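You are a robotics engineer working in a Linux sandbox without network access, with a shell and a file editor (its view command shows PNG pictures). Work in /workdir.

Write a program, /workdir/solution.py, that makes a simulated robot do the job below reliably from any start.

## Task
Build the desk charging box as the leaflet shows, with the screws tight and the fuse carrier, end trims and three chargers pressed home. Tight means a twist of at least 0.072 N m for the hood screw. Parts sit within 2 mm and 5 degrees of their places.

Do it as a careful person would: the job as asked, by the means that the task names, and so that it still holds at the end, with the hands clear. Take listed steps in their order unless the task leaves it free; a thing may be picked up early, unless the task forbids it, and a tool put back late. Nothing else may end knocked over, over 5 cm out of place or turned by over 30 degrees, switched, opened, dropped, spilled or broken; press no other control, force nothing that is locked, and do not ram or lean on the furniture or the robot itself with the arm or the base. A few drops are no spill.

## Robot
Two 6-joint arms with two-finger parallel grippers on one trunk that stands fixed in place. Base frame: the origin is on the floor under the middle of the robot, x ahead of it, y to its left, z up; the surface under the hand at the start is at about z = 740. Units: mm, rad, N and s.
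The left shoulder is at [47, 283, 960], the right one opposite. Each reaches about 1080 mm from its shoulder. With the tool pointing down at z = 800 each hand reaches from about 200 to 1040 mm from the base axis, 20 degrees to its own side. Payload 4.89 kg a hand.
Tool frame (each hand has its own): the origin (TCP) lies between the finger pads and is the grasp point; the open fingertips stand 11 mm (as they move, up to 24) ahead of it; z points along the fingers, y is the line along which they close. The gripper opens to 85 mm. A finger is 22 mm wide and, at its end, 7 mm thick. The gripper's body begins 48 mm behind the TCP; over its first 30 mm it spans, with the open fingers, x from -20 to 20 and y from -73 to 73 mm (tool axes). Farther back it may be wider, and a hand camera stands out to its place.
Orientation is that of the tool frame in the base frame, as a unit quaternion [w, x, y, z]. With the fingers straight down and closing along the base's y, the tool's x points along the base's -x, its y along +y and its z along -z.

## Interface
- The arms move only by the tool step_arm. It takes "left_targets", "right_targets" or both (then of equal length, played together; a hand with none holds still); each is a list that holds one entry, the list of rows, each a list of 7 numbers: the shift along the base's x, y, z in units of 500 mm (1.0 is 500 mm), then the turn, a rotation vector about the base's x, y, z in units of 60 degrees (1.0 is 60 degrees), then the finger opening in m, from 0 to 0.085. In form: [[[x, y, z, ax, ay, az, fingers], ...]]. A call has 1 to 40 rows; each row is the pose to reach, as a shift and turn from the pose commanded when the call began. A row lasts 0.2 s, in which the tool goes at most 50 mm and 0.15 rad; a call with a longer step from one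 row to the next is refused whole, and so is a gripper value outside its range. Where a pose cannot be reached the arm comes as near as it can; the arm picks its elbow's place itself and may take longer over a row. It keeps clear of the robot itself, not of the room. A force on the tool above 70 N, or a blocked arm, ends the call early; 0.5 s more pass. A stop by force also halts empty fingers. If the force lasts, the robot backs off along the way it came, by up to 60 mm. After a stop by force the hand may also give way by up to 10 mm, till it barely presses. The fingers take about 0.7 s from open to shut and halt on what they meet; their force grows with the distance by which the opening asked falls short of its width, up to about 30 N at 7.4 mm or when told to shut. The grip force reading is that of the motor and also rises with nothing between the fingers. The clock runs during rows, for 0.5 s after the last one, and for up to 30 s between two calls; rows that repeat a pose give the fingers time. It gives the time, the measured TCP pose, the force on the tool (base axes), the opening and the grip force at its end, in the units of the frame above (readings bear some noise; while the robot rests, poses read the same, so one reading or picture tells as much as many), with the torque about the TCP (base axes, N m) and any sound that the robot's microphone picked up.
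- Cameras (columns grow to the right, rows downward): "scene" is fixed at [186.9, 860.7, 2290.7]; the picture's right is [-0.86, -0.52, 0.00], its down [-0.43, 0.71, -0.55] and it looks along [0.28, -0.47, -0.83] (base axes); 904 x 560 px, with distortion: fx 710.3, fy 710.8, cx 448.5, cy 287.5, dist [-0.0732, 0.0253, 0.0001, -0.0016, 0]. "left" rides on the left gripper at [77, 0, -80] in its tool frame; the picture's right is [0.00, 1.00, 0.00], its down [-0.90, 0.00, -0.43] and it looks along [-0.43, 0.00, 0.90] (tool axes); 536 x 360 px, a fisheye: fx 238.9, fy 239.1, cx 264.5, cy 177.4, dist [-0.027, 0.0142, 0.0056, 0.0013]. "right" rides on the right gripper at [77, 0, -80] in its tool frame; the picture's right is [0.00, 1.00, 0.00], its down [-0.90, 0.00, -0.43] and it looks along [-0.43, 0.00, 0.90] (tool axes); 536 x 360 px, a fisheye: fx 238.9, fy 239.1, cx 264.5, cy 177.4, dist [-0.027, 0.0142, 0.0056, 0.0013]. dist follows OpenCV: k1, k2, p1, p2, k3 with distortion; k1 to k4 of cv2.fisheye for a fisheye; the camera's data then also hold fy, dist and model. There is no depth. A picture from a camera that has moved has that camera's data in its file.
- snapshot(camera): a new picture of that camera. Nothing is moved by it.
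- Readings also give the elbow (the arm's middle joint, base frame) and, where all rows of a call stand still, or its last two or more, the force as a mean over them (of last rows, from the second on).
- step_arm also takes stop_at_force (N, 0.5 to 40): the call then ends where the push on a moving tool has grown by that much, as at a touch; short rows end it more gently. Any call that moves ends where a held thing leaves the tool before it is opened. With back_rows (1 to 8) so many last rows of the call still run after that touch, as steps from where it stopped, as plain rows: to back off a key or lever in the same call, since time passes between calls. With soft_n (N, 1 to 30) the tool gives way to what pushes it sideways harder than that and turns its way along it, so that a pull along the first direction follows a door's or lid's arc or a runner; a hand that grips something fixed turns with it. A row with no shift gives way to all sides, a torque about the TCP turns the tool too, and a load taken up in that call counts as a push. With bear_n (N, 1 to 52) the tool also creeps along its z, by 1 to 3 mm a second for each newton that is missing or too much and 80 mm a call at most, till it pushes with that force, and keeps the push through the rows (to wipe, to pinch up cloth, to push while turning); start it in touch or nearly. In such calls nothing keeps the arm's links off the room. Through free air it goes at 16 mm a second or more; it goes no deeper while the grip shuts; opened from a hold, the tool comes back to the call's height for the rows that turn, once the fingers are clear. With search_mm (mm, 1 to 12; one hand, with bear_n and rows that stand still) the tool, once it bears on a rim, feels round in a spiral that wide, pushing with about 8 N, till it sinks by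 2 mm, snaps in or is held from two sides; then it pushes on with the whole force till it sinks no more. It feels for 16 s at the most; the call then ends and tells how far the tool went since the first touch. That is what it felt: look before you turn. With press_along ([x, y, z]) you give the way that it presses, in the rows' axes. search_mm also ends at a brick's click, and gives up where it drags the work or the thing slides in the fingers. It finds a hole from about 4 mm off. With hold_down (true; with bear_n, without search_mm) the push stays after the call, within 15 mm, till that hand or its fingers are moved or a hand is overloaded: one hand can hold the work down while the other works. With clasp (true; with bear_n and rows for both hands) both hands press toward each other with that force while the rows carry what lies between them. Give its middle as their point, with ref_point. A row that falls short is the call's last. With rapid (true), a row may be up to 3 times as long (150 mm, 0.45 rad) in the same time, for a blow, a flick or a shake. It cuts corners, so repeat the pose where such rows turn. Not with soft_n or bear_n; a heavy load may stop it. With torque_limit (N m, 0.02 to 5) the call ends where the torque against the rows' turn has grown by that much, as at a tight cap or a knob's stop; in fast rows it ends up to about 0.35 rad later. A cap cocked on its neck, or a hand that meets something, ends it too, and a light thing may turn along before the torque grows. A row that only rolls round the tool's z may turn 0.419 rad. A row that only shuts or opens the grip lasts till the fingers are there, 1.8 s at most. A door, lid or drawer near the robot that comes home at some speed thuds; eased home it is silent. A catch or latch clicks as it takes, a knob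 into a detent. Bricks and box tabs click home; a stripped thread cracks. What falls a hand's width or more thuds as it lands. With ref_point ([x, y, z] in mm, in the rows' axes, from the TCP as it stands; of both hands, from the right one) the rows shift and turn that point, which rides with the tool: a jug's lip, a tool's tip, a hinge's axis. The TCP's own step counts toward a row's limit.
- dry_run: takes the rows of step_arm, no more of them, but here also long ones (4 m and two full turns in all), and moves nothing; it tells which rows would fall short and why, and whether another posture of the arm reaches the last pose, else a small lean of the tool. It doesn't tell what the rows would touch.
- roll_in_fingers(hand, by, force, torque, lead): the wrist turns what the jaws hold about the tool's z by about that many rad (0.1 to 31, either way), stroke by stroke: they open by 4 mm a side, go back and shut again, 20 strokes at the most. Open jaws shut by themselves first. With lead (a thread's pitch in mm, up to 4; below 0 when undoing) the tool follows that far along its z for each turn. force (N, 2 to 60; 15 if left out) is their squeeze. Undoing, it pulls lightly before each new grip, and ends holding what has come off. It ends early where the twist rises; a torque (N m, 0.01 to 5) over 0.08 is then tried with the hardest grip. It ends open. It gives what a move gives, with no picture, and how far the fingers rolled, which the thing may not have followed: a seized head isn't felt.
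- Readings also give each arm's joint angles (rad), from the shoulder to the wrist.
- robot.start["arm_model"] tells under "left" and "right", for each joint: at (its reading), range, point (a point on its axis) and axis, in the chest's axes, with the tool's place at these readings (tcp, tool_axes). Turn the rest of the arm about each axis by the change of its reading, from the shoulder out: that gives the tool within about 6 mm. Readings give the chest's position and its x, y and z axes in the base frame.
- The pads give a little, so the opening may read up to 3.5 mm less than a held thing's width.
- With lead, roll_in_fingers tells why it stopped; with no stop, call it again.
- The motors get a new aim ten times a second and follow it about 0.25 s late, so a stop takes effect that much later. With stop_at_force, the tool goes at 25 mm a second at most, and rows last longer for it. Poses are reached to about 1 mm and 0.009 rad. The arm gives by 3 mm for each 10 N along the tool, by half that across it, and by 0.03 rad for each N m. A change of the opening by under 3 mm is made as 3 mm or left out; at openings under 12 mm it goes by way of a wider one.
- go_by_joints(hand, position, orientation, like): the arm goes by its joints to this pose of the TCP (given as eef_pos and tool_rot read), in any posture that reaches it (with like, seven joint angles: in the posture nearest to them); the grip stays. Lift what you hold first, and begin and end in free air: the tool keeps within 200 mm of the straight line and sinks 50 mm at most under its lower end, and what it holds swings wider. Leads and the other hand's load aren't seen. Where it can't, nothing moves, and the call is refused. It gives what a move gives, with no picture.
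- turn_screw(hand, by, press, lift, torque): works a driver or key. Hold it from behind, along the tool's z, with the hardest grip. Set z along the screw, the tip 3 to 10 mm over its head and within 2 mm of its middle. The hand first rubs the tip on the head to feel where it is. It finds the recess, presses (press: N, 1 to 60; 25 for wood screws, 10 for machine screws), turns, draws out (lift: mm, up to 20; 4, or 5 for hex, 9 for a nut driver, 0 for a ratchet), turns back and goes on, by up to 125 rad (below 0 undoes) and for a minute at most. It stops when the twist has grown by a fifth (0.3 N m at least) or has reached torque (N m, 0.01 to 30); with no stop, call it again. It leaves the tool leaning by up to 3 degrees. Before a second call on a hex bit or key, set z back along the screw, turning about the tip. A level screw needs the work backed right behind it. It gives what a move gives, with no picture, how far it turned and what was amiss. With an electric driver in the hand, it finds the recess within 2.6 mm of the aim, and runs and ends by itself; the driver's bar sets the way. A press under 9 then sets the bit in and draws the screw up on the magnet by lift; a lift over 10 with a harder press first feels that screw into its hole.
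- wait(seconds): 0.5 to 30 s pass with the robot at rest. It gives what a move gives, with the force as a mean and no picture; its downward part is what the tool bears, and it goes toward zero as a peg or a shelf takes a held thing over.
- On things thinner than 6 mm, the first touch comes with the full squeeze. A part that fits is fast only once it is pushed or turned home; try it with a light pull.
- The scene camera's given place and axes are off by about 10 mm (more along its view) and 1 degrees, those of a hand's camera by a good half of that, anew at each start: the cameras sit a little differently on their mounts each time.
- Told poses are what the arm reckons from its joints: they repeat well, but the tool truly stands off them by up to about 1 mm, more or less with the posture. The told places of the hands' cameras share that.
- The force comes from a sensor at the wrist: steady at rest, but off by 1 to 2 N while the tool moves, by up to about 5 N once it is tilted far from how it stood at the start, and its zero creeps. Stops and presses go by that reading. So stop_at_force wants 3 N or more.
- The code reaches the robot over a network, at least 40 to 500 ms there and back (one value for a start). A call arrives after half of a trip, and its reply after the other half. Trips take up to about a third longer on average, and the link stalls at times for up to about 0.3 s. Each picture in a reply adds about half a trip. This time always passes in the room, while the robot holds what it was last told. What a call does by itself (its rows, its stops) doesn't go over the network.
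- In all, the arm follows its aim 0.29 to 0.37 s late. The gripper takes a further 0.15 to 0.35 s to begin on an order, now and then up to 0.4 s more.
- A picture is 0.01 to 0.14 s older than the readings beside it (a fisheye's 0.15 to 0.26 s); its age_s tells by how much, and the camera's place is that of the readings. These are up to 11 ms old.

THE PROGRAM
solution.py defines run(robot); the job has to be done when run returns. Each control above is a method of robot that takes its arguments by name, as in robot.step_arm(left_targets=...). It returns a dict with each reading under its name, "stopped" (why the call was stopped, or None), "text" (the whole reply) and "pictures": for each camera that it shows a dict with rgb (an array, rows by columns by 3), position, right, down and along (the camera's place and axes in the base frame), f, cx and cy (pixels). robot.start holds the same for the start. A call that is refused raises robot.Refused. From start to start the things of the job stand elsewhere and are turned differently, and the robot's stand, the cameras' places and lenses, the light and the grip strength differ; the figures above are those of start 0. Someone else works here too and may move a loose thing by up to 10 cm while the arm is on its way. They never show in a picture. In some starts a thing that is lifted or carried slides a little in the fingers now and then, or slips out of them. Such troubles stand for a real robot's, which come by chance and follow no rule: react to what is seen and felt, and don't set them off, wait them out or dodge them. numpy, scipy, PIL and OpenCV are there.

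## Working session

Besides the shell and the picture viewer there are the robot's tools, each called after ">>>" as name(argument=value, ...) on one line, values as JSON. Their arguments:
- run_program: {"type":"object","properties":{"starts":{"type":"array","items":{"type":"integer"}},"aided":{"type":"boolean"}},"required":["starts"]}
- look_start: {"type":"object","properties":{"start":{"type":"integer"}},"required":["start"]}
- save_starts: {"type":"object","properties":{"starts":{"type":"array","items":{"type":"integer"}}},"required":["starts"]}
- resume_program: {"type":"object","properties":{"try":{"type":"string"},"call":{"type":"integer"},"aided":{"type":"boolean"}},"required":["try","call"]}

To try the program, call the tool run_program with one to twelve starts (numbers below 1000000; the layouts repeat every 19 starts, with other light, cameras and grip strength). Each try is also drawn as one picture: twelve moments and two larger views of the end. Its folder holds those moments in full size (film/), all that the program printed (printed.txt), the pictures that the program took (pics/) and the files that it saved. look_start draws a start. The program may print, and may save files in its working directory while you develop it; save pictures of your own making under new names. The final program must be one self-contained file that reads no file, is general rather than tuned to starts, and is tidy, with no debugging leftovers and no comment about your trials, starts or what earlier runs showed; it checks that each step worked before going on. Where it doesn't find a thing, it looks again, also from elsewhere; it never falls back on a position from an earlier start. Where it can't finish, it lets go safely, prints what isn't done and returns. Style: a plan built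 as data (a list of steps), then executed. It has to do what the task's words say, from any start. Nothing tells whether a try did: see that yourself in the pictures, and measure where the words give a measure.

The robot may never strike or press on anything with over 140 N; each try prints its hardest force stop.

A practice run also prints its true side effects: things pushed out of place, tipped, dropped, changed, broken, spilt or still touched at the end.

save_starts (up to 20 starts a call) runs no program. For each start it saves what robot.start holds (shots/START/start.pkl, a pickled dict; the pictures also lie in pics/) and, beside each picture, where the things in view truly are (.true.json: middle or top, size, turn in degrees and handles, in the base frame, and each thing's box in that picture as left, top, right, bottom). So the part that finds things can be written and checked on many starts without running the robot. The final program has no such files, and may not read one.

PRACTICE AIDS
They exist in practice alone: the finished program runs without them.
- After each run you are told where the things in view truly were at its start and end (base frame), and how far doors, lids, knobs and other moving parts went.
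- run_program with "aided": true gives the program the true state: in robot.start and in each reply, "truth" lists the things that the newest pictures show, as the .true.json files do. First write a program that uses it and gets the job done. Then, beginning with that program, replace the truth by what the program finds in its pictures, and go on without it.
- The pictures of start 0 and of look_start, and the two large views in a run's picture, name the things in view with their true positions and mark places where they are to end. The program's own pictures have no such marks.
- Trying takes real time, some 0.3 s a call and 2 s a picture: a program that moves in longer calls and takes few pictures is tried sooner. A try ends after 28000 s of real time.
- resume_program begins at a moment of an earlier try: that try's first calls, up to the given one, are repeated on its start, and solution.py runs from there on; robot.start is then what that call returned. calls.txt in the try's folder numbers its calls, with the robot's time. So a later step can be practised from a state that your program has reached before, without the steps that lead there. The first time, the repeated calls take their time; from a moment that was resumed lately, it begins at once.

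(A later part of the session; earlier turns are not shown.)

>>> run_program(starts=[141,142,143,144,145,146,147,148,149,150,151,152])

```text
start 141: the program ran to its end; ended at 2111 s after 966 calls; force stops 0; side effects: none; picture: runs/046_start141/film.png
truly, at the start (base frame, mm): charging box foot middle [520.0, 78.0, 762.0], turned -62.0 degrees; green busbar middle [697.0, 85.0, 767.0], turned -90.0 degrees; brown busbar middle [733.0, 85.0, 771.0], turned -90.0 degrees; blue busbar middle [769.0, 85.0, 771.0], turned -90.0 degrees; fuse block middle [626.0, 488.0, 765.0], turned -15.0 degrees; switch module middle [728.0, 494.0, 774.0], turned 130.0 degrees; socket module middle [795.0, 495.0, 772.0], turned -90.0 degrees; socket module middle [845.0, 431.0, 766.0], turned -70.0 degrees; socket module middle [760.0, 299.0, 767.0], turned -90.0 degrees; usb module middle [576.0, 396.0, 772.0], turned -26.0 degrees; window hood middle [833.0, 85.0, 775.0], turned -90.0 degrees; fuse carrier middle [611.0, 307.0, 746.0], turned -120.0 degrees; hood screw middle [751.0, -137.0, 743.0], turned 87.0 degrees; hood screw middle [557.0, -201.0, 748.0], turned -126.0 degrees; hood screw middle [590.0, -248.0, 760.0], turned -90.0 degrees; hood screw middle [595.0, -341.0, 756.0], turned 160.0 degrees
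truly, at the end (base frame, mm): charging box foot middle [519.0, 76.0, 762.0], turned -62.0 degrees; switch module middle [486.0, 138.0, 770.0], turned 117.0 degrees; socket module middle [511.0, 92.0, 768.0], turned -62.0 degrees; socket module middle [535.0, 46.0, 768.0], turned -62.0 degrees; socket module middle [559.0, 0.0, 768.0], turned -62.0 degrees; usb module middle [583.0, -46.0, 768.0], turned -62.0 degrees; window hood middle [523.0, 68.0, 771.0], turned -62.0 degrees; fuse carrier middle [464.0, 181.0, 776.0], turned -63.0 degrees; end trim middle [444.0, 217.0, 793.0], turned 118.0 degrees; end trim middle [602.0, -82.0, 793.0], turned -62.0 degrees; cube charger middle [511.0, 92.0, 793.0], turned -62.0 degrees; cube charger middle [559.0, 0.0, 793.0], turned -62.0 degrees; cube charger middle [535.0, 46.0, 793.0], turned -62.0 degrees
fit fuse block: the other hand does not get at the fuse block
fit socket: the socket has slid far in the fingers
tighten screw: the screw did not come tight
The charging box is built.

start 142: the program ran to its end; ended at 1924 s after 881 calls; force stops 0; side effects: none; picture: runs/046_start142/film.png
truly, at the start (base frame, mm): charging box foot middle [623.0, -61.0, 762.0], turned -90.0 degrees; green busbar middle [747.0, -65.0, 767.0], turned -90.0 degrees; brown busbar middle [783.0, -65.0, 771.0], turned -90.0 degrees; blue busbar middle [819.0, -65.0, 771.0], turned -90.0 degrees; fuse block middle [813.0, 292.0, 765.0], turned -18.0 degrees; switch module middle [711.0, 315.0, 774.0], turned 3.0 degrees; socket module middle [775.0, 389.0, 766.0], turned 150.0 degrees; socket module middle [766.0, 210.0, 772.0], turned -57.0 degrees; socket module middle [845.0, 180.0, 772.0],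 turned -73.0 degrees; usb module middle [606.0, 198.0, 766.0], turned 46.0 degrees; window hood middle [873.0, -83.0, 775.0], turned 90.0 degrees; fuse carrier middle [669.0, 160.0, 746.0], turned 60.0 degrees; hood screw middle [604.0, -323.0, 743.0], turned 178.0 degrees; hood screw middle [640.0, -398.0, 760.0], turned -90.0 degrees; hood screw middle [597.0, -520.0, 743.0], turned -160.0 degrees; end trim middle [697.0, -350.0, 758.0], turned 0.0 degrees
truly, at the end (base frame, mm): charging box foot middle [624.0, -62.0, 762.0], turned -90.0 degrees; switch module middle [624.0, 8.0, 770.0], turned -90.0 degrees; socket module middle [625.0, -43.0, 768.0], turned -90.0 degrees; socket module middle [625.0, -96.0, 768.0], turned -90.0 degrees; usb module middle [625.0, -200.0, 768.0], turned 90.0 degrees; window hood middle [625.0, -71.0, 771.0], turned -90.0 degrees; fuse carrier middle [624.0, 56.0, 776.0], turned 91.0 degrees; end trim middle [625.0, -240.0, 793.0], turned 90.0 degrees; end trim middle [624.0, 98.0, 793.0], turned 91.0 degrees; cube charger middle [625.0, -147.0, 793.0], turned -90.0 degrees; cube charger middle [625.0, -95.0, 793.0], turned -90.0 degrees; cube charger middle [625.0, -43.0, 793.0], turned -90.0 degrees
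The charging box is built.

start 143: the program ran to its end; ended at 2108 s after 1004 calls; force stops 0; side effects: none; picture: runs/046_start143/film.png
truly, at the start (base frame, mm): charging box foot middle [668.0, 98.0, 762.0], turned 125.0 degrees; green busbar middle [847.0, 85.0, 767.0], turned -90.0 degrees; brown busbar middle [883.0, 85.0, 771.0], turned -90.0 degrees; blue busbar middle [919.0, 85.0, 771.0], turned -90.0 degrees; fuse block middle [877.0, 358.0, 765.0], turned 79.0 degrees; switch module middle [835.0, 504.0, 774.0], turned -13.0 degrees; socket module middle [949.0, 529.0, 772.0], turned 121.0 degrees; socket module middle [937.0, 448.0, 772.0], turned -85.0 degrees; socket module middle [949.0, 355.0, 772.0], turned 122.0 degrees; usb module middle [744.0, 393.0, 772.0], turned 44.0 degrees; window hood middle [983.0, 85.0, 775.0], turned -90.0 degrees; fuse carrier middle [730.0, 340.0, 758.0], turned -79.0 degrees; hood screw middle [767.0, -233.0, 756.0], turned -169.0 degrees; end trim middle [797.0, -200.0, 758.0], turned 0.0 degrees; end trim middle [811.0, -315.0, 758.0], turned -49.0 degrees; cube charger middle [877.0, -192.0, 778.0], turned -90.0 degrees
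truly, at the end (base frame, mm): charging box foot middle [669.0, 96.0, 762.0], turned 125.0 degrees; switch module middle [709.0, 39.0, 770.0], turned -55.0 degrees; socket module middle [680.0, 81.0, 768.0], turned 125.0 degrees; socket module middle [621.0, 166.0, 768.0], turned 125.0 degrees; socket module middle [650.0, 124.0, 768.0], turned 125.0 degrees; usb module middle [591.0, 209.0, 768.0], turned -55.0 degrees; window hood middle [665.0, 103.0, 771.0], turned 125.0 degrees; fuse carrier middle [737.0, -1.0, 776.0], turned 125.0 degrees; end trim middle [762.0, -36.0, 793.0], turned -55.0 degrees; end trim middle [568.0, 241.0, 793.0], turned -55.0 degrees; cube charger middle [680.0, 81.0, 793.0], turned 125.0 degrees; cube charger middle [621.0, 166.0, 793.0], turned 125.0 degrees; cube charger middle [650.0, 124.0, 793.0], turned 125.0 degrees
The charging box is built.

start 144: the program ran to its end; ended at 2512 s after 1016 calls; force stops 0; side effects: none; picture: runs/046_start144/film.png
truly, at the start (base frame, mm): charging box foot middle [541.0, -56.0, 762.0], turned 118.0 degrees; green busbar middle [697.0, -65.0, 767.0], turned -90.0 degrees; brown busbar middle [733.0, -65.0, 771.0], turned -90.0 degrees; blue busbar middle [769.0, -65.0, 771.0], turned -90.0 degrees; fuse block middle [670.0, 296.0, 765.0], turned -23.0 degrees; switch module middle [706.0, 407.0, 768.0], turned -101.0 degrees; socket module middle [819.0, 395.0, 766.0], turned -41.0 degrees; socket module middle [878.0, 293.0, 762.0], turned 178.0 degrees; socket module middle [567.0, 318.0, 772.0], turned -43.0 degrees; usb module middle [677.0, 224.0, 772.0], turned 35.0 degrees; window hood middle [824.0, 42.0, 775.0], turned -88.0 degrees; fuse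 carrier middle [615.0, 205.0, 758.0], turned -73.0 degrees; hood screw middle [573.0, -343.0, 760.0], turned -80.0 degrees; hood screw middle [579.0, -377.0, 760.0], turned -80.0 degrees; hood screw middle [585.0, -410.0, 760.0], turned -80.0 degrees; hood screw middle [589.0, -496.0, 755.0], turned -99.0 degrees
truly, at the end (base frame, mm): charging box foot middle [541.0, -59.0, 762.0], turned 119.0 degrees; switch module middle [574.0, -120.0, 770.0], turned 119.0 degrees; socket module middle [525.0, -29.0, 768.0], turned 119.0 degrees; socket module middle [500.0, 16.0, 768.0], turned 119.0 degrees; socket module middle [550.0, -74.0, 768.0], turned 119.0 degrees; usb module middle [475.0, 62.0, 768.0], turned -61.0 degrees; window hood middle [537.0, -51.0, 771.0], turned 119.0 degrees; fuse carrier middle [598.0, -163.0, 776.0], turned -61.0 degrees; end trim middle [456.0, 97.0, 793.0], turned 119.0 degrees; end trim middle [618.0, -200.0, 793.0], turned 119.0 degrees; cube charger middle [525.0, -29.0, 793.0], turned 119.0 degrees; cube charger middle [550.0, -74.0, 793.0], turned 119.0 degrees; cube charger middle [500.0, 16.0, 793.0], turned 119.0 degrees
start screw: the fingers did not close on the screw
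tighten screw: the screw did not come tight
The charging box is built.

start 145: the program ran to its end; ended at 1337 s after 531 calls; force stops 0; side effects: none; picture: runs/046_start145/film.png
truly, at the start (base frame, mm): charging box foot middle [556.0, -12.0, 762.0], turned 76.0 degrees; green busbar middle [697.0, -15.0, 767.0], turned -90.0 degrees; brown busbar middle [733.0, -15.0, 771.0], turned -90.0 degrees; blue busbar middle [769.0, -15.0, 771.0], turned -90.0 degrees; fuse block middle [575.0, 418.0, 765.0], turned 2.0 degrees; switch module middle [678.0, 399.0, 774.0], turned 83.0 degrees; socket module middle [796.0, 404.0, 772.0], turned -59.0 degrees; socket module middle [721.0, 276.0, 772.0], turned -15.0 degrees; socket module middle [782.0, 249.0, 772.0], turned -95.0 degrees; usb module middle [643.0, 244.0, 772.0], turned 17.0 degrees; window hood middle [833.0, -15.0, 775.0], turned -90.0 degrees; fuse carrier middle [557.0, 245.0, 758.0], turned -116.0 degrees; hood screw middle [619.0, -276.0, 756.0], turned 72.0 degrees; hood screw middle [590.0, -348.0, 760.0], turned -90.0 degrees; end trim middle [658.0, -276.0, 758.0], turned 157.0 degrees; end trim middle [647.0, -395.0, 758.0], turned 0.0 degrees
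truly, at the end (base frame, mm): charging box foot middle [556.0, -12.0, 762.0], turned 76.0 degrees; green busbar middle [564.0, 20.0, 753.0], turned -104.0 degrees; brown busbar middle [576.0, 18.0, 757.0], turned -104.0 degrees; blue busbar middle [552.0, 24.0, 757.0], turned -104.0 degrees; fuse block middle [528.0, -127.0, 761.0], turned -104.0 degrees; switch module middle [539.0, -80.0, 770.0], turned -104.0 degrees; socket module middle [552.0, -30.0, 768.0], turned 76.0 degrees; socket module middle [738.0, 333.0, 772.0], turned -11.0 degrees; socket module middle [564.0, 20.0, 768.0], turned 76.0 degrees; usb module middle [643.0, 244.0, 772.0], turned 17.0 degrees; window hood middle [833.0, -15.0, 775.0], turned -90.0 degrees; fuse carrier middle [528.0, -127.0, 776.0], turned 76.0 degrees; hood screw middle [772.0, -240.0, 743.0], turned 153.0 degrees; hood screw middle [619.0, -276.0, 756.0], turned 72.0 degrees; hood screw middle [590.0, -348.0, 760.0], turned -90.0 degrees; end trim middle [658.0, -276.0, 758.0], turned 157.0 degrees
fit socket: the socket does not show where it was
fit socket: the socket does not show where it was
fit socket: the fingers do not get at the socket
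fit socket: there is no place to look from
fit socket: there is no place to look from
fit socket: there is no place to look from
fit socket: there is no place to look from
fit socket: there is no place to look from
fit socket: there is no place to look from
fit socket: there is no place to look from
Not done: fit socket, fit usb, fit hood, start screw, start screw, start screw, start screw, tighten screw, tighten screw, tighten screw, tighten screw, fit trim, press trim, fit trim, press trim, fit charger, press charger, fit charger, press charger, fit charger, press charger

start 146: the program ran to its end; ended at 2566 s after 974 calls; force stops 0; side effects: none; picture: runs/046_start146/film.png
truly, at the start (base frame, mm): charging box foot middle [590.0, -44.0, 762.0], turned 99.0 degrees; green busbar middle [797.0, -65.0, 767.0], turned -90.0 degrees; brown busbar middle [833.0, -65.0, 771.0], turned -90.0 degrees; blue busbar middle [869.0, -65.0, 771.0], turned -90.0 degrees; fuse block middle [654.0, 304.0, 761.0], turned -173.0 degrees; switch module middle [866.0, 268.0, 774.0], turned -18.0 degrees; socket module middle [706.0, 390.0, 766.0], turned -128.0 degrees; socket module middle [792.0, 260.0, 772.0], turned 125.0 degrees; socket module middle [900.0, 185.0, 772.0], turned -61.0 degrees; usb module middle [746.0, 98.0, 760.0], turned 91.0 degrees; window hood middle [933.0, -65.0, 775.0], turned -90.0 degrees; fuse carrier middle [691.0, 156.0, 746.0], turned 38.0 degrees; hood screw middle [690.0, -330.0, 760.0], turned -90.0 degrees; hood screw middle [690.0, -364.0, 760.0], turned -90.0 degrees; hood screw middle [690.0, -398.0, 760.0], turned -90.0 degrees; end trim middle [744.0, -338.0, 758.0], turned -97.0 degrees
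truly, at the end (base frame, mm): charging box foot middle [588.0, -43.0, 762.0], turned 99.0 degrees; switch module middle [600.0, -112.0, 770.0], turned -81.0 degrees; socket module middle [575.0, 43.0, 768.0], turned 99.0 degrees; socket module middle [592.0, -61.0, 768.0], turned 99.0 degrees; socket module middle [583.0, -9.0, 768.0], turned 99.0 degrees; usb module middle [567.0, 93.0, 768.0], turned 99.0 degrees; window hood middle [588.0, -34.0, 771.0], turned 99.0 degrees; fuse carrier middle [608.0, -160.0, 776.0], turned -81.0 degrees; end trim middle [615.0, -201.0, 793.0], turned -81.0 degrees; end trim middle [561.0, 132.0, 793.0], turned 99.0 degrees; cube charger middle [575.0, 43.0, 793.0], turned 99.0 degrees; cube charger middle [583.0, -9.0, 793.0], turned 99.0 degrees; cube charger middle [592.0, -61.0, 793.0], turned 99.0 degrees
start screw: the screw left the fingers
The charging box is built.

start 147: the program ran to its end; ended at 2056 s after 955 calls; force stops 0; side effects: none; picture: runs/046_start147/film.png
truly, at the start (base frame, mm): charging box foot middle [659.0, 15.0, 762.0], turned -89.0 degrees; green busbar middle [747.0, 35.0, 767.0], turned -90.0 degrees; brown busbar middle [783.0, 35.0, 771.0], turned -90.0 degrees; blue busbar middle [819.0, 35.0, 771.0], turned -90.0 degrees; fuse block middle [743.0, 437.0, 765.0], turned -108.0 degrees; switch module middle [805.0, 348.0, 774.0], turned -160.0 degrees; socket module middle [900.0, 455.0, 766.0], turned 153.0 degrees; socket module middle [881.0, 375.0, 772.0], turned 3.0 degrees; socket module middle [848.0, 250.0, 769.0], turned 75.0 degrees; usb module middle [713.0, 294.0, 772.0], turned -147.0 degrees; window hood middle [883.0, 35.0, 775.0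], turned -90.0 degrees; fuse carrier middle [720.0, 351.0, 758.0], turned -38.0 degrees; hood screw middle [640.0, -230.0, 760.0], turned -90.0 degrees; hood screw middle [737.0, -263.0, 756.0], turned 97.0 degrees; hood screw middle [640.0, -298.0, 760.0], turned -90.0 degrees; hood screw middle [639.0, -386.0, 756.0], turned -6.0 degrees
truly, at the end (base frame, mm): charging box foot middle [658.0, 16.0, 762.0], turned -88.0 degrees; switch module middle [657.0, 86.0, 770.0], turned 91.0 degrees; socket module middle [660.0, -18.0, 768.0], turned -88.0 degrees; socket module middle [658.0, 34.0, 768.0], turned -89.0 degrees; usb module middle [662.0, -122.0, 768.0], turned 91.0 degrees; window hood middle [659.0, 7.0, 771.0], turned -88.0 degrees; fuse carrier middle [656.0, 134.0, 776.0], turned -88.0 degrees; end trim middle [654.0, 176.0, 793.0], turned -88.0 degrees; end trim middle [664.0, -162.0, 793.0], turned 91.0 degrees; cube charger middle [660.0, -18.0, 793.0], turned -89.0 degrees; cube charger middle [661.0, -70.0, 793.0], turned -89.0 degrees; cube charger middle [658.0, 34.0, 793.0], turned -89.0 degrees
fit fuse carrier: the fingers did not close on the fuse carrier
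start screw: the other hand does not find the screw's head
The charging box is built.

start 148: the program ran to its end; ended at 2201 s after 885 calls; force stops 0; side effects: none; picture: runs/046_start148/film.png
truly, at the start (base frame, mm): charging box foot middle [549.0, -78.0, 762.0], turned -45.0 degrees; green busbar middle [747.0, -115.0, 767.0], turned -90.0 degrees; brown busbar middle [783.0, -115.0, 771.0], turned -90.0 degrees; blue busbar middle [819.0, -115.0, 771.0], turned -90.0 degrees; fuse block middle [585.0, 275.0, 759.0], turned 9.0 degrees; switch module middle [734.0, 316.0, 774.0], turned 105.0 degrees; socket module middle [847.0, 280.0, 772.0], turned -94.0 degrees; socket module middle [842.0, 216.0, 772.0], turned -94.0 degrees; socket module middle [676.0, 256.0, 772.0], turned -7.0 degrees; usb module middle [746.0, 152.0, 772.0], turned 66.0 degrees; window hood middle [883.0, -115.0, 775.0], turned -90.0 degrees; fuse carrier middle [616.0, 186.0, 758.0], turned 177.0 degrees; end trim middle [697.0, -400.0, 758.0], turned 0.0 degrees; end trim middle [697.0, -495.0, 758.0], turned 0.0 degrees; cube charger middle [777.0, -392.0, 778.0], turned -90.0 degrees; cube charger middle [777.0, -460.0, 778.0], turned -90.0 degrees
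truly, at the end (base frame, mm): charging box foot middle [548.0, -81.0, 762.0], turned -45.0 degrees; switch module middle [498.0, -32.0, 770.0], turned 135.0 degrees; socket module middle [573.0, -105.0, 768.0], turned -44.0 degrees; socket module middle [610.0, -141.0, 768.0], turned -45.0 degrees; usb module middle [647.0, -178.0, 768.0], turned -44.0 degrees; window hood middle [555.0, -88.0, 771.0], turned -45.0 degrees; fuse carrier middle [463.0, 3.0, 776.0], turned -45.0 degrees; hood screw middle [665.0, -216.0, 783.0], turned 0.0 degrees; hood screw middle [686.0, -195.0, 783.0], turned -11.0 degrees; end trim middle [675.0, -207.0, 793.0], turned 135.0 degrees; end trim middle [434.0, 30.0, 793.0], turned 135.0 degrees; cube charger middle [610.0, -141.0, 793.0], turned -45.0 degrees; cube charger middle [573.0, -105.0, 793.0], turned -44.0 degrees; cube charger middle [536.0, -68.0, 793.0], turned -45.0 degrees
The charging box is built.

start 149: the program ran to its end; ended at 2268 s after 993 calls; force stops 0; side effects: none; picture: runs/046_start149/film.png
truly, at the start (base frame, mm): charging box foot middle [627.0, 120.0, 762.0], turned -110.0 degrees; green busbar middle [791.0, 76.0, 767.0], turned -89.0 degrees; brown busbar middle [827.0, 76.0, 771.0], turned -89.0 degrees; blue busbar middle [863.0, 77.0, 771.0], turned -89.0 degrees; fuse block middle [691.0, 547.0, 760.0], turned -53.0 degrees; switch module middle [807.0, 592.0, 766.0], turned 100.0 degrees; socket module middle [895.0, 495.0, 772.0], turned -90.0 degrees; socket module middle [830.0, 452.0, 772.0], turned -179.0 degrees; socket module middle [895.0, 365.0, 772.0], turned -90.0 degrees; usb module middle [795.0, 380.0, 772.0], turned -90.0 degrees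; window hood middle [927.0, 78.0, 775.0], turned -89.0 degrees; fuse carrier middle [677.0, 371.0, 758.0], turned -154.0 degrees; hood screw middle [690.0, -214.0, 760.0], turned -90.0 degrees; hood screw middle [737.0, -249.0, 756.0], turned -117.0 degrees; hood screw middle [657.0, -314.0, 743.0], turned -81.0 degrees; end trim middle [747.0, -200.0, 758.0], turned 0.0 degrees
truly, at the end (base frame, mm): charging box foot middle [626.0, 121.0, 762.0], turned -110.0 degrees; fuse block middle [667.0, 232.0, 761.0], turned 70.0 degrees; switch module middle [650.0, 186.0, 770.0], turned 70.0 degrees; socket module middle [615.0, 89.0, 768.0], turned -110.0 degrees; socket module middle [633.0, 138.0, 768.0], turned -110.0 degrees; socket module middle [597.0, 40.0, 768.0], turned -110.0 degrees; usb module middle [579.0, -10.0, 768.0], turned 70.0 degrees; window hood middle [623.0, 112.0, 771.0], turned -110.0 degrees; fuse carrier middle [667.0, 232.0, 776.0], turned -110.0 degrees; end trim middle [680.0, 271.0, 793.0], turned 70.0 degrees; end trim middle [565.0, -47.0, 793.0], turned 70.0 degrees; cube charger middle [633.0, 138.0, 793.0], turned -110.0 degrees; cube charger middle [597.0, 40.0, 793.0], turned -110.0 degrees; cube charger middle [615.0, 89.0, 793.0], turned -110.0 degrees
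start screw: the screw left the fingers
The charging box is built.

start 150: the program ran to its end; ended at 2016 s after 978 calls; force stops 0; side effects: none; picture: runs/046_start150/film.png
truly, at the start (base frame, mm): charging box foot middle [678.0, 42.0, 762.0], turned -75.0 degrees; green busbar middle [797.0, 35.0, 767.0], turned -90.0 degrees; brown busbar middle [833.0, 35.0, 771.0], turned -90.0 degrees; blue busbar middle [869.0, 35.0, 771.0], turned -90.0 degrees; fuse block middle [900.0, 348.0, 765.0], turned 50.0 degrees; switch module middle [813.0, 400.0, 774.0], turned 46.0 degrees; socket module middle [848.0, 483.0, 766.0], turned 18.0 degrees; socket module middle [727.0, 513.0, 762.0], turned 95.0 degrees; socket module middle [938.0, 488.0, 766.0], turned 128.0 degrees; usb module middle [751.0, 297.0, 772.0], turned 93.0 degrees; window hood middle [935.0, 93.0, 775.0], turned 92.0 degrees; fuse carrier middle [690.0, 353.0, 758.0], turned -45.0 degrees; hood screw middle [753.0, -297.0, 756.0], turned 165.0 degrees; hood screw middle [692.0, -399.0, 756.0], turned -54.0 degrees; end trim middle [747.0, -250.0, 758.0], turned 0.0 degrees; end trim middle [747.0, -345.0, 758.0], turned 0.0 degrees
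truly, at the end (base frame, mm): charging box foot middle [680.0, 41.0, 762.0], turned -76.0 degrees; switch module middle [662.0, 109.0, 770.0], turned -76.0 degrees; socket module middle [689.0, 8.0, 768.0], turned -76.0 degrees; socket module middle [702.0, -42.0, 768.0], turned -76.0 degrees; usb module middle [714.0, -93.0, 768.0], turned 104.0 degrees; window hood middle [682.0, 32.0, 771.0], turned -76.0 degrees; fuse carrier middle [651.0, 156.0, 776.0], turned 105.0 degrees; end trim middle [724.0, -132.0, 793.0], turned -75.0 degrees; end trim middle [640.0, 195.0, 793.0], turned 104.0 degrees; cube charger middle [689.0, 8.0, 793.0], turned -76.0 degrees; cube charger middle [702.0, -42.0, 793.0], turned -76.0 degrees; cube charger middle [676.0, 58.0, 793.0], turned -76.0 degrees
fit charger: the charger left the fingers
The charging box is built.

start 151: the program ran to its end; ended at 2216 s after 974 calls; force stops 0; side effects: none; picture: runs/046_start151/film.png
truly, at the start (base frame, mm): charging box foot middle [591.0, -36.0, 762.0], turned -95.0 degrees; green busbar middle [793.0, -5.0, 767.0], turned -90.0 degrees; brown busbar middle [829.0, -5.0, 771.0], turned -90.0 degrees; blue busbar middle [865.0, -5.0, 771.0], turned -90.0 degrees; fuse block middle [707.0, 442.0, 761.0], turned 114.0 degrees; switch module middle [792.0, 317.0, 774.0], turned -37.0 degrees; socket module middle [947.0, 359.0, 766.0], turned -121.0 degrees; socket module middle [666.0, 322.0, 766.0], turned 72.0 degrees; socket module middle [921.0, 270.0, 772.0], turned 1.0 degrees; usb module middle [702.0, 236.0, 772.0], turned -84.0 degrees; window hood middle [929.0, -4.0, 775.0], turned -90.0 degrees; fuse carrier middle [796.0, 225.0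, 753.0], turned -88.0 degrees; hood screw middle [667.0, -473.0, 743.0], turned -48.0 degrees; end trim middle [731.0, -279.0, 758.0], turned -177.0 degrees; end trim middle [723.0, -407.0, 758.0], turned 95.0 degrees; cube charger middle [827.0, -292.0, 778.0], turned -90.0 degrees
truly, at the end (base frame, mm): charging box foot middle [592.0, -34.0, 762.0], turned -95.0 degrees; switch module middle [598.0, 35.0, 770.0], turned -95.0 degrees; socket module middle [589.0, -68.0, 768.0], turned -95.0 degrees; socket module middle [594.0, -16.0, 768.0], turned -95.0 degrees; usb module middle [579.0, -172.0, 768.0], turned -95.0 degrees; window hood middle [591.0, -43.0, 771.0], turned -95.0 degrees; fuse carrier middle [603.0, 83.0, 776.0], turned -95.0 degrees; end trim middle [575.0, -211.0, 793.0], turned -95.0 degrees; end trim middle [607.0, 125.0, 793.0], turned 84.0 degrees; cube charger middle [584.0, -120.0, 793.0], turned -96.0 degrees; cube charger middle [589.0, -68.0, 793.0], turned -95.0 degrees; cube charger middle [594.0, -16.0, 793.0], turned -95.0 degrees
tighten screw: the screw did not come tight
tighten screw: the screw did not come tight
The charging box is built.

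start 152: the program ran to its end; ended at 2324 s after 966 calls; force stops 0; side effects: none; picture: runs/046_start152/film.png
truly, at the start (base frame, mm): charging box foot middle [672.0, 4.0, 762.0], turned -94.0 degrees; green busbar middle [797.0, -15.0, 767.0], turned -90.0 degrees; brown busbar middle [833.0, -15.0, 771.0], turned -90.0 degrees; blue busbar middle [869.0, -15.0, 771.0], turned -90.0 degrees; fuse block middle [685.0, 438.0, 761.0], turned -110.0 degrees; switch module middle [744.0, 365.0, 774.0], turned -91.0 degrees; socket module middle [676.0, 358.0, 772.0], turned -128.0 degrees; socket module middle [924.0, 361.0, 772.0], turned -175.0 degrees; socket module middle [918.0, 203.0, 768.0], turned -79.0 degrees; usb module middle [769.0, 297.0, 772.0], turned 105.0 degrees; window hood middle [933.0, -15.0, 775.0], turned -90.0 degrees; fuse carrier middle [797.0, 226.0, 756.0], turned -87.0 degrees; hood screw middle [690.0, -282.0, 760.0], turned -90.0 degrees; hood screw middle [689.0, -316.0, 760.0], turned -90.0 degrees; hood screw middle [689.0, -350.0, 760.0], turned -90.0 degrees; hood screw middle [651.0, -459.0, 743.0], turned 125.0 degrees
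truly, at the end (base frame, mm): charging box foot middle [672.0, 4.0, 762.0], turned -94.0 degrees; fuse block middle [680.0, 122.0, 761.0], turned 86.0 degrees; switch module middle [677.0, 73.0, 770.0], turned -94.0 degrees; socket module middle [670.0, -30.0, 768.0], turned -94.0 degrees; socket module middle [674.0, 22.0, 768.0], turned -94.0 degrees; usb module middle [662.0, -134.0, 768.0], turned 86.0 degrees; window hood middle [671.0, -6.0, 771.0], turned -94.0 degrees; fuse carrier middle [680.0, 122.0, 776.0], turned -94.0 degrees; end trim middle [659.0, -174.0, 793.0], turned 86.0 degrees; end trim middle [684.0, 163.0, 793.0], turned 86.0 degrees; cube charger middle [666.0, -81.0, 793.0], turned -94.0 degrees; cube charger middle [670.0, -30.0, 793.0], turned -94.0 degrees; cube charger middle [674.0, 22.0, 793.0], turned -94.0 degrees
fit socket: the fingers did not close on the socket
fit socket: the socket has slid far in the fingers
fit socket: the socket does not show where it was
fit socket: the fingers met something on their way to the socket
The charging box is built.
```

View /workdir/runs/046_start145/film.png

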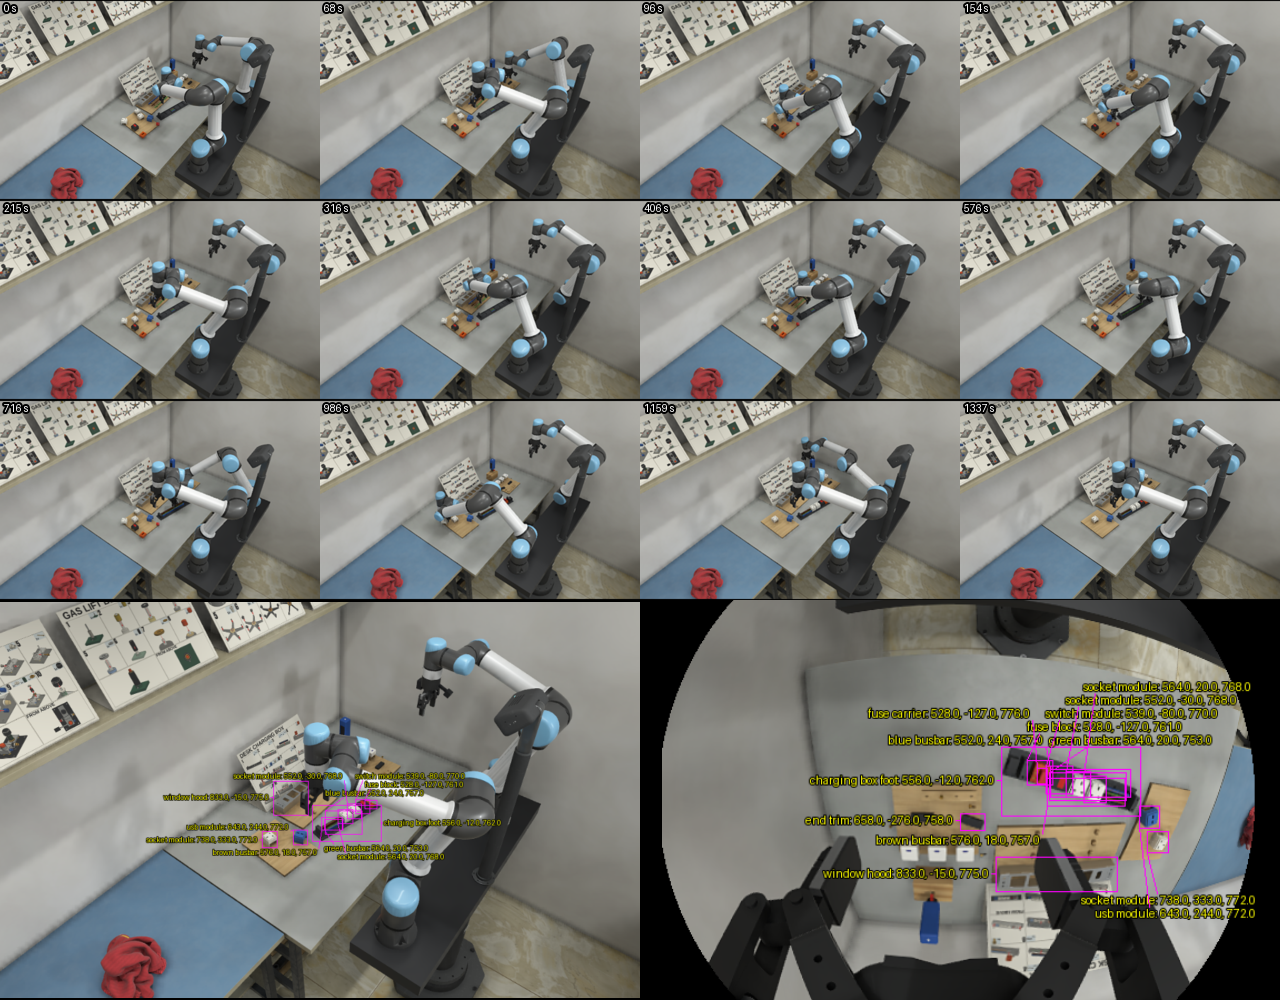

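```bash
cd /workdir; ls runs/046_start145 runs/046_start145/pics | tail -30; tail -60 runs/046_start145/calls.txt | cut -c1-260
```

```text
537_right.json
537_right.png
540_right.json
540_right.png
543_right.json
543_right.png
546_right.json
546_right.png
549_right.json
549_right.png
551_right.json
551_right.png
553_right.json
553_right.png
555_right.json
555_right.png
559_right.json
559_right.png
563_right.json
563_right.png
566_right.json
566_right.png
568_right.json
568_right.png
570_right.json
570_right.png
572_right.json
572_right.png
574_right.json
574_right.png
472 1159.5 s snapshot
473 1170.7 s step_arm
474 1175.5 s step_arm
475 1176.6 s step_arm
476 1176.7 s snapshot
477 1181.6 s step_arm
478 1181.8 s snapshot
479 1189.6 s step_arm
480 1189.7 s snapshot
481 1193.7 s step_arm
482 1193.7 s snapshot
483 1206.0 s step_arm
484 1210.8 s step_arm
485 1211.9 s step_arm
486 1212.0 s snapshot
487 1216.5 s step_arm
488 1216.6 s snapshot
489 1227.9 s step_arm
490 1228.0 s snapshot
491 1233.2 s step_arm
492 1236.9 s step_arm
493 1237.0 s snapshot
494 1247.7 s step_arm
495 1251.7 s step_arm
496 1251.7 s snapshot
497 1256.8 s step_arm
498 1260.8 s step_arm
499 1260.9 s snapshot
500 1268.8 s step_arm
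501 1268.8 s snapshot
502 1271.8 s step_arm
503 1271.8 s snapshot
504 1282.8 s step_arm
505 1282.8 s snapshot
506 1284.1 s wait
507 1285.8 s step_arm
508 1287.8 s step_arm
509 1287.9 s snapshot
510 1292.9 s step_arm
511 1294.1 s step_arm
512 1294.1 s snapshot
513 1305.0 s step_arm
514 1307.9 s step_arm
515 1308.0 s snapshot
516 1310.9 s step_arm
517 1311.0 s snapshot
518 1312.8 s step_arm
519 1312.9 s snapshot
520 1315.4 s step_arm
521 1315.5 s snapshot
522 1317.4 s step_arm
523 1317.5 s snapshot
524 1325.4 s wait
525 1329.7 s step_arm
526 1330.8 s wait
527 1332.0 s wait
528 1333.1 s wait
529 1334.3 s wait
530 1335.5 s wait
531 1336.6 s wait
```

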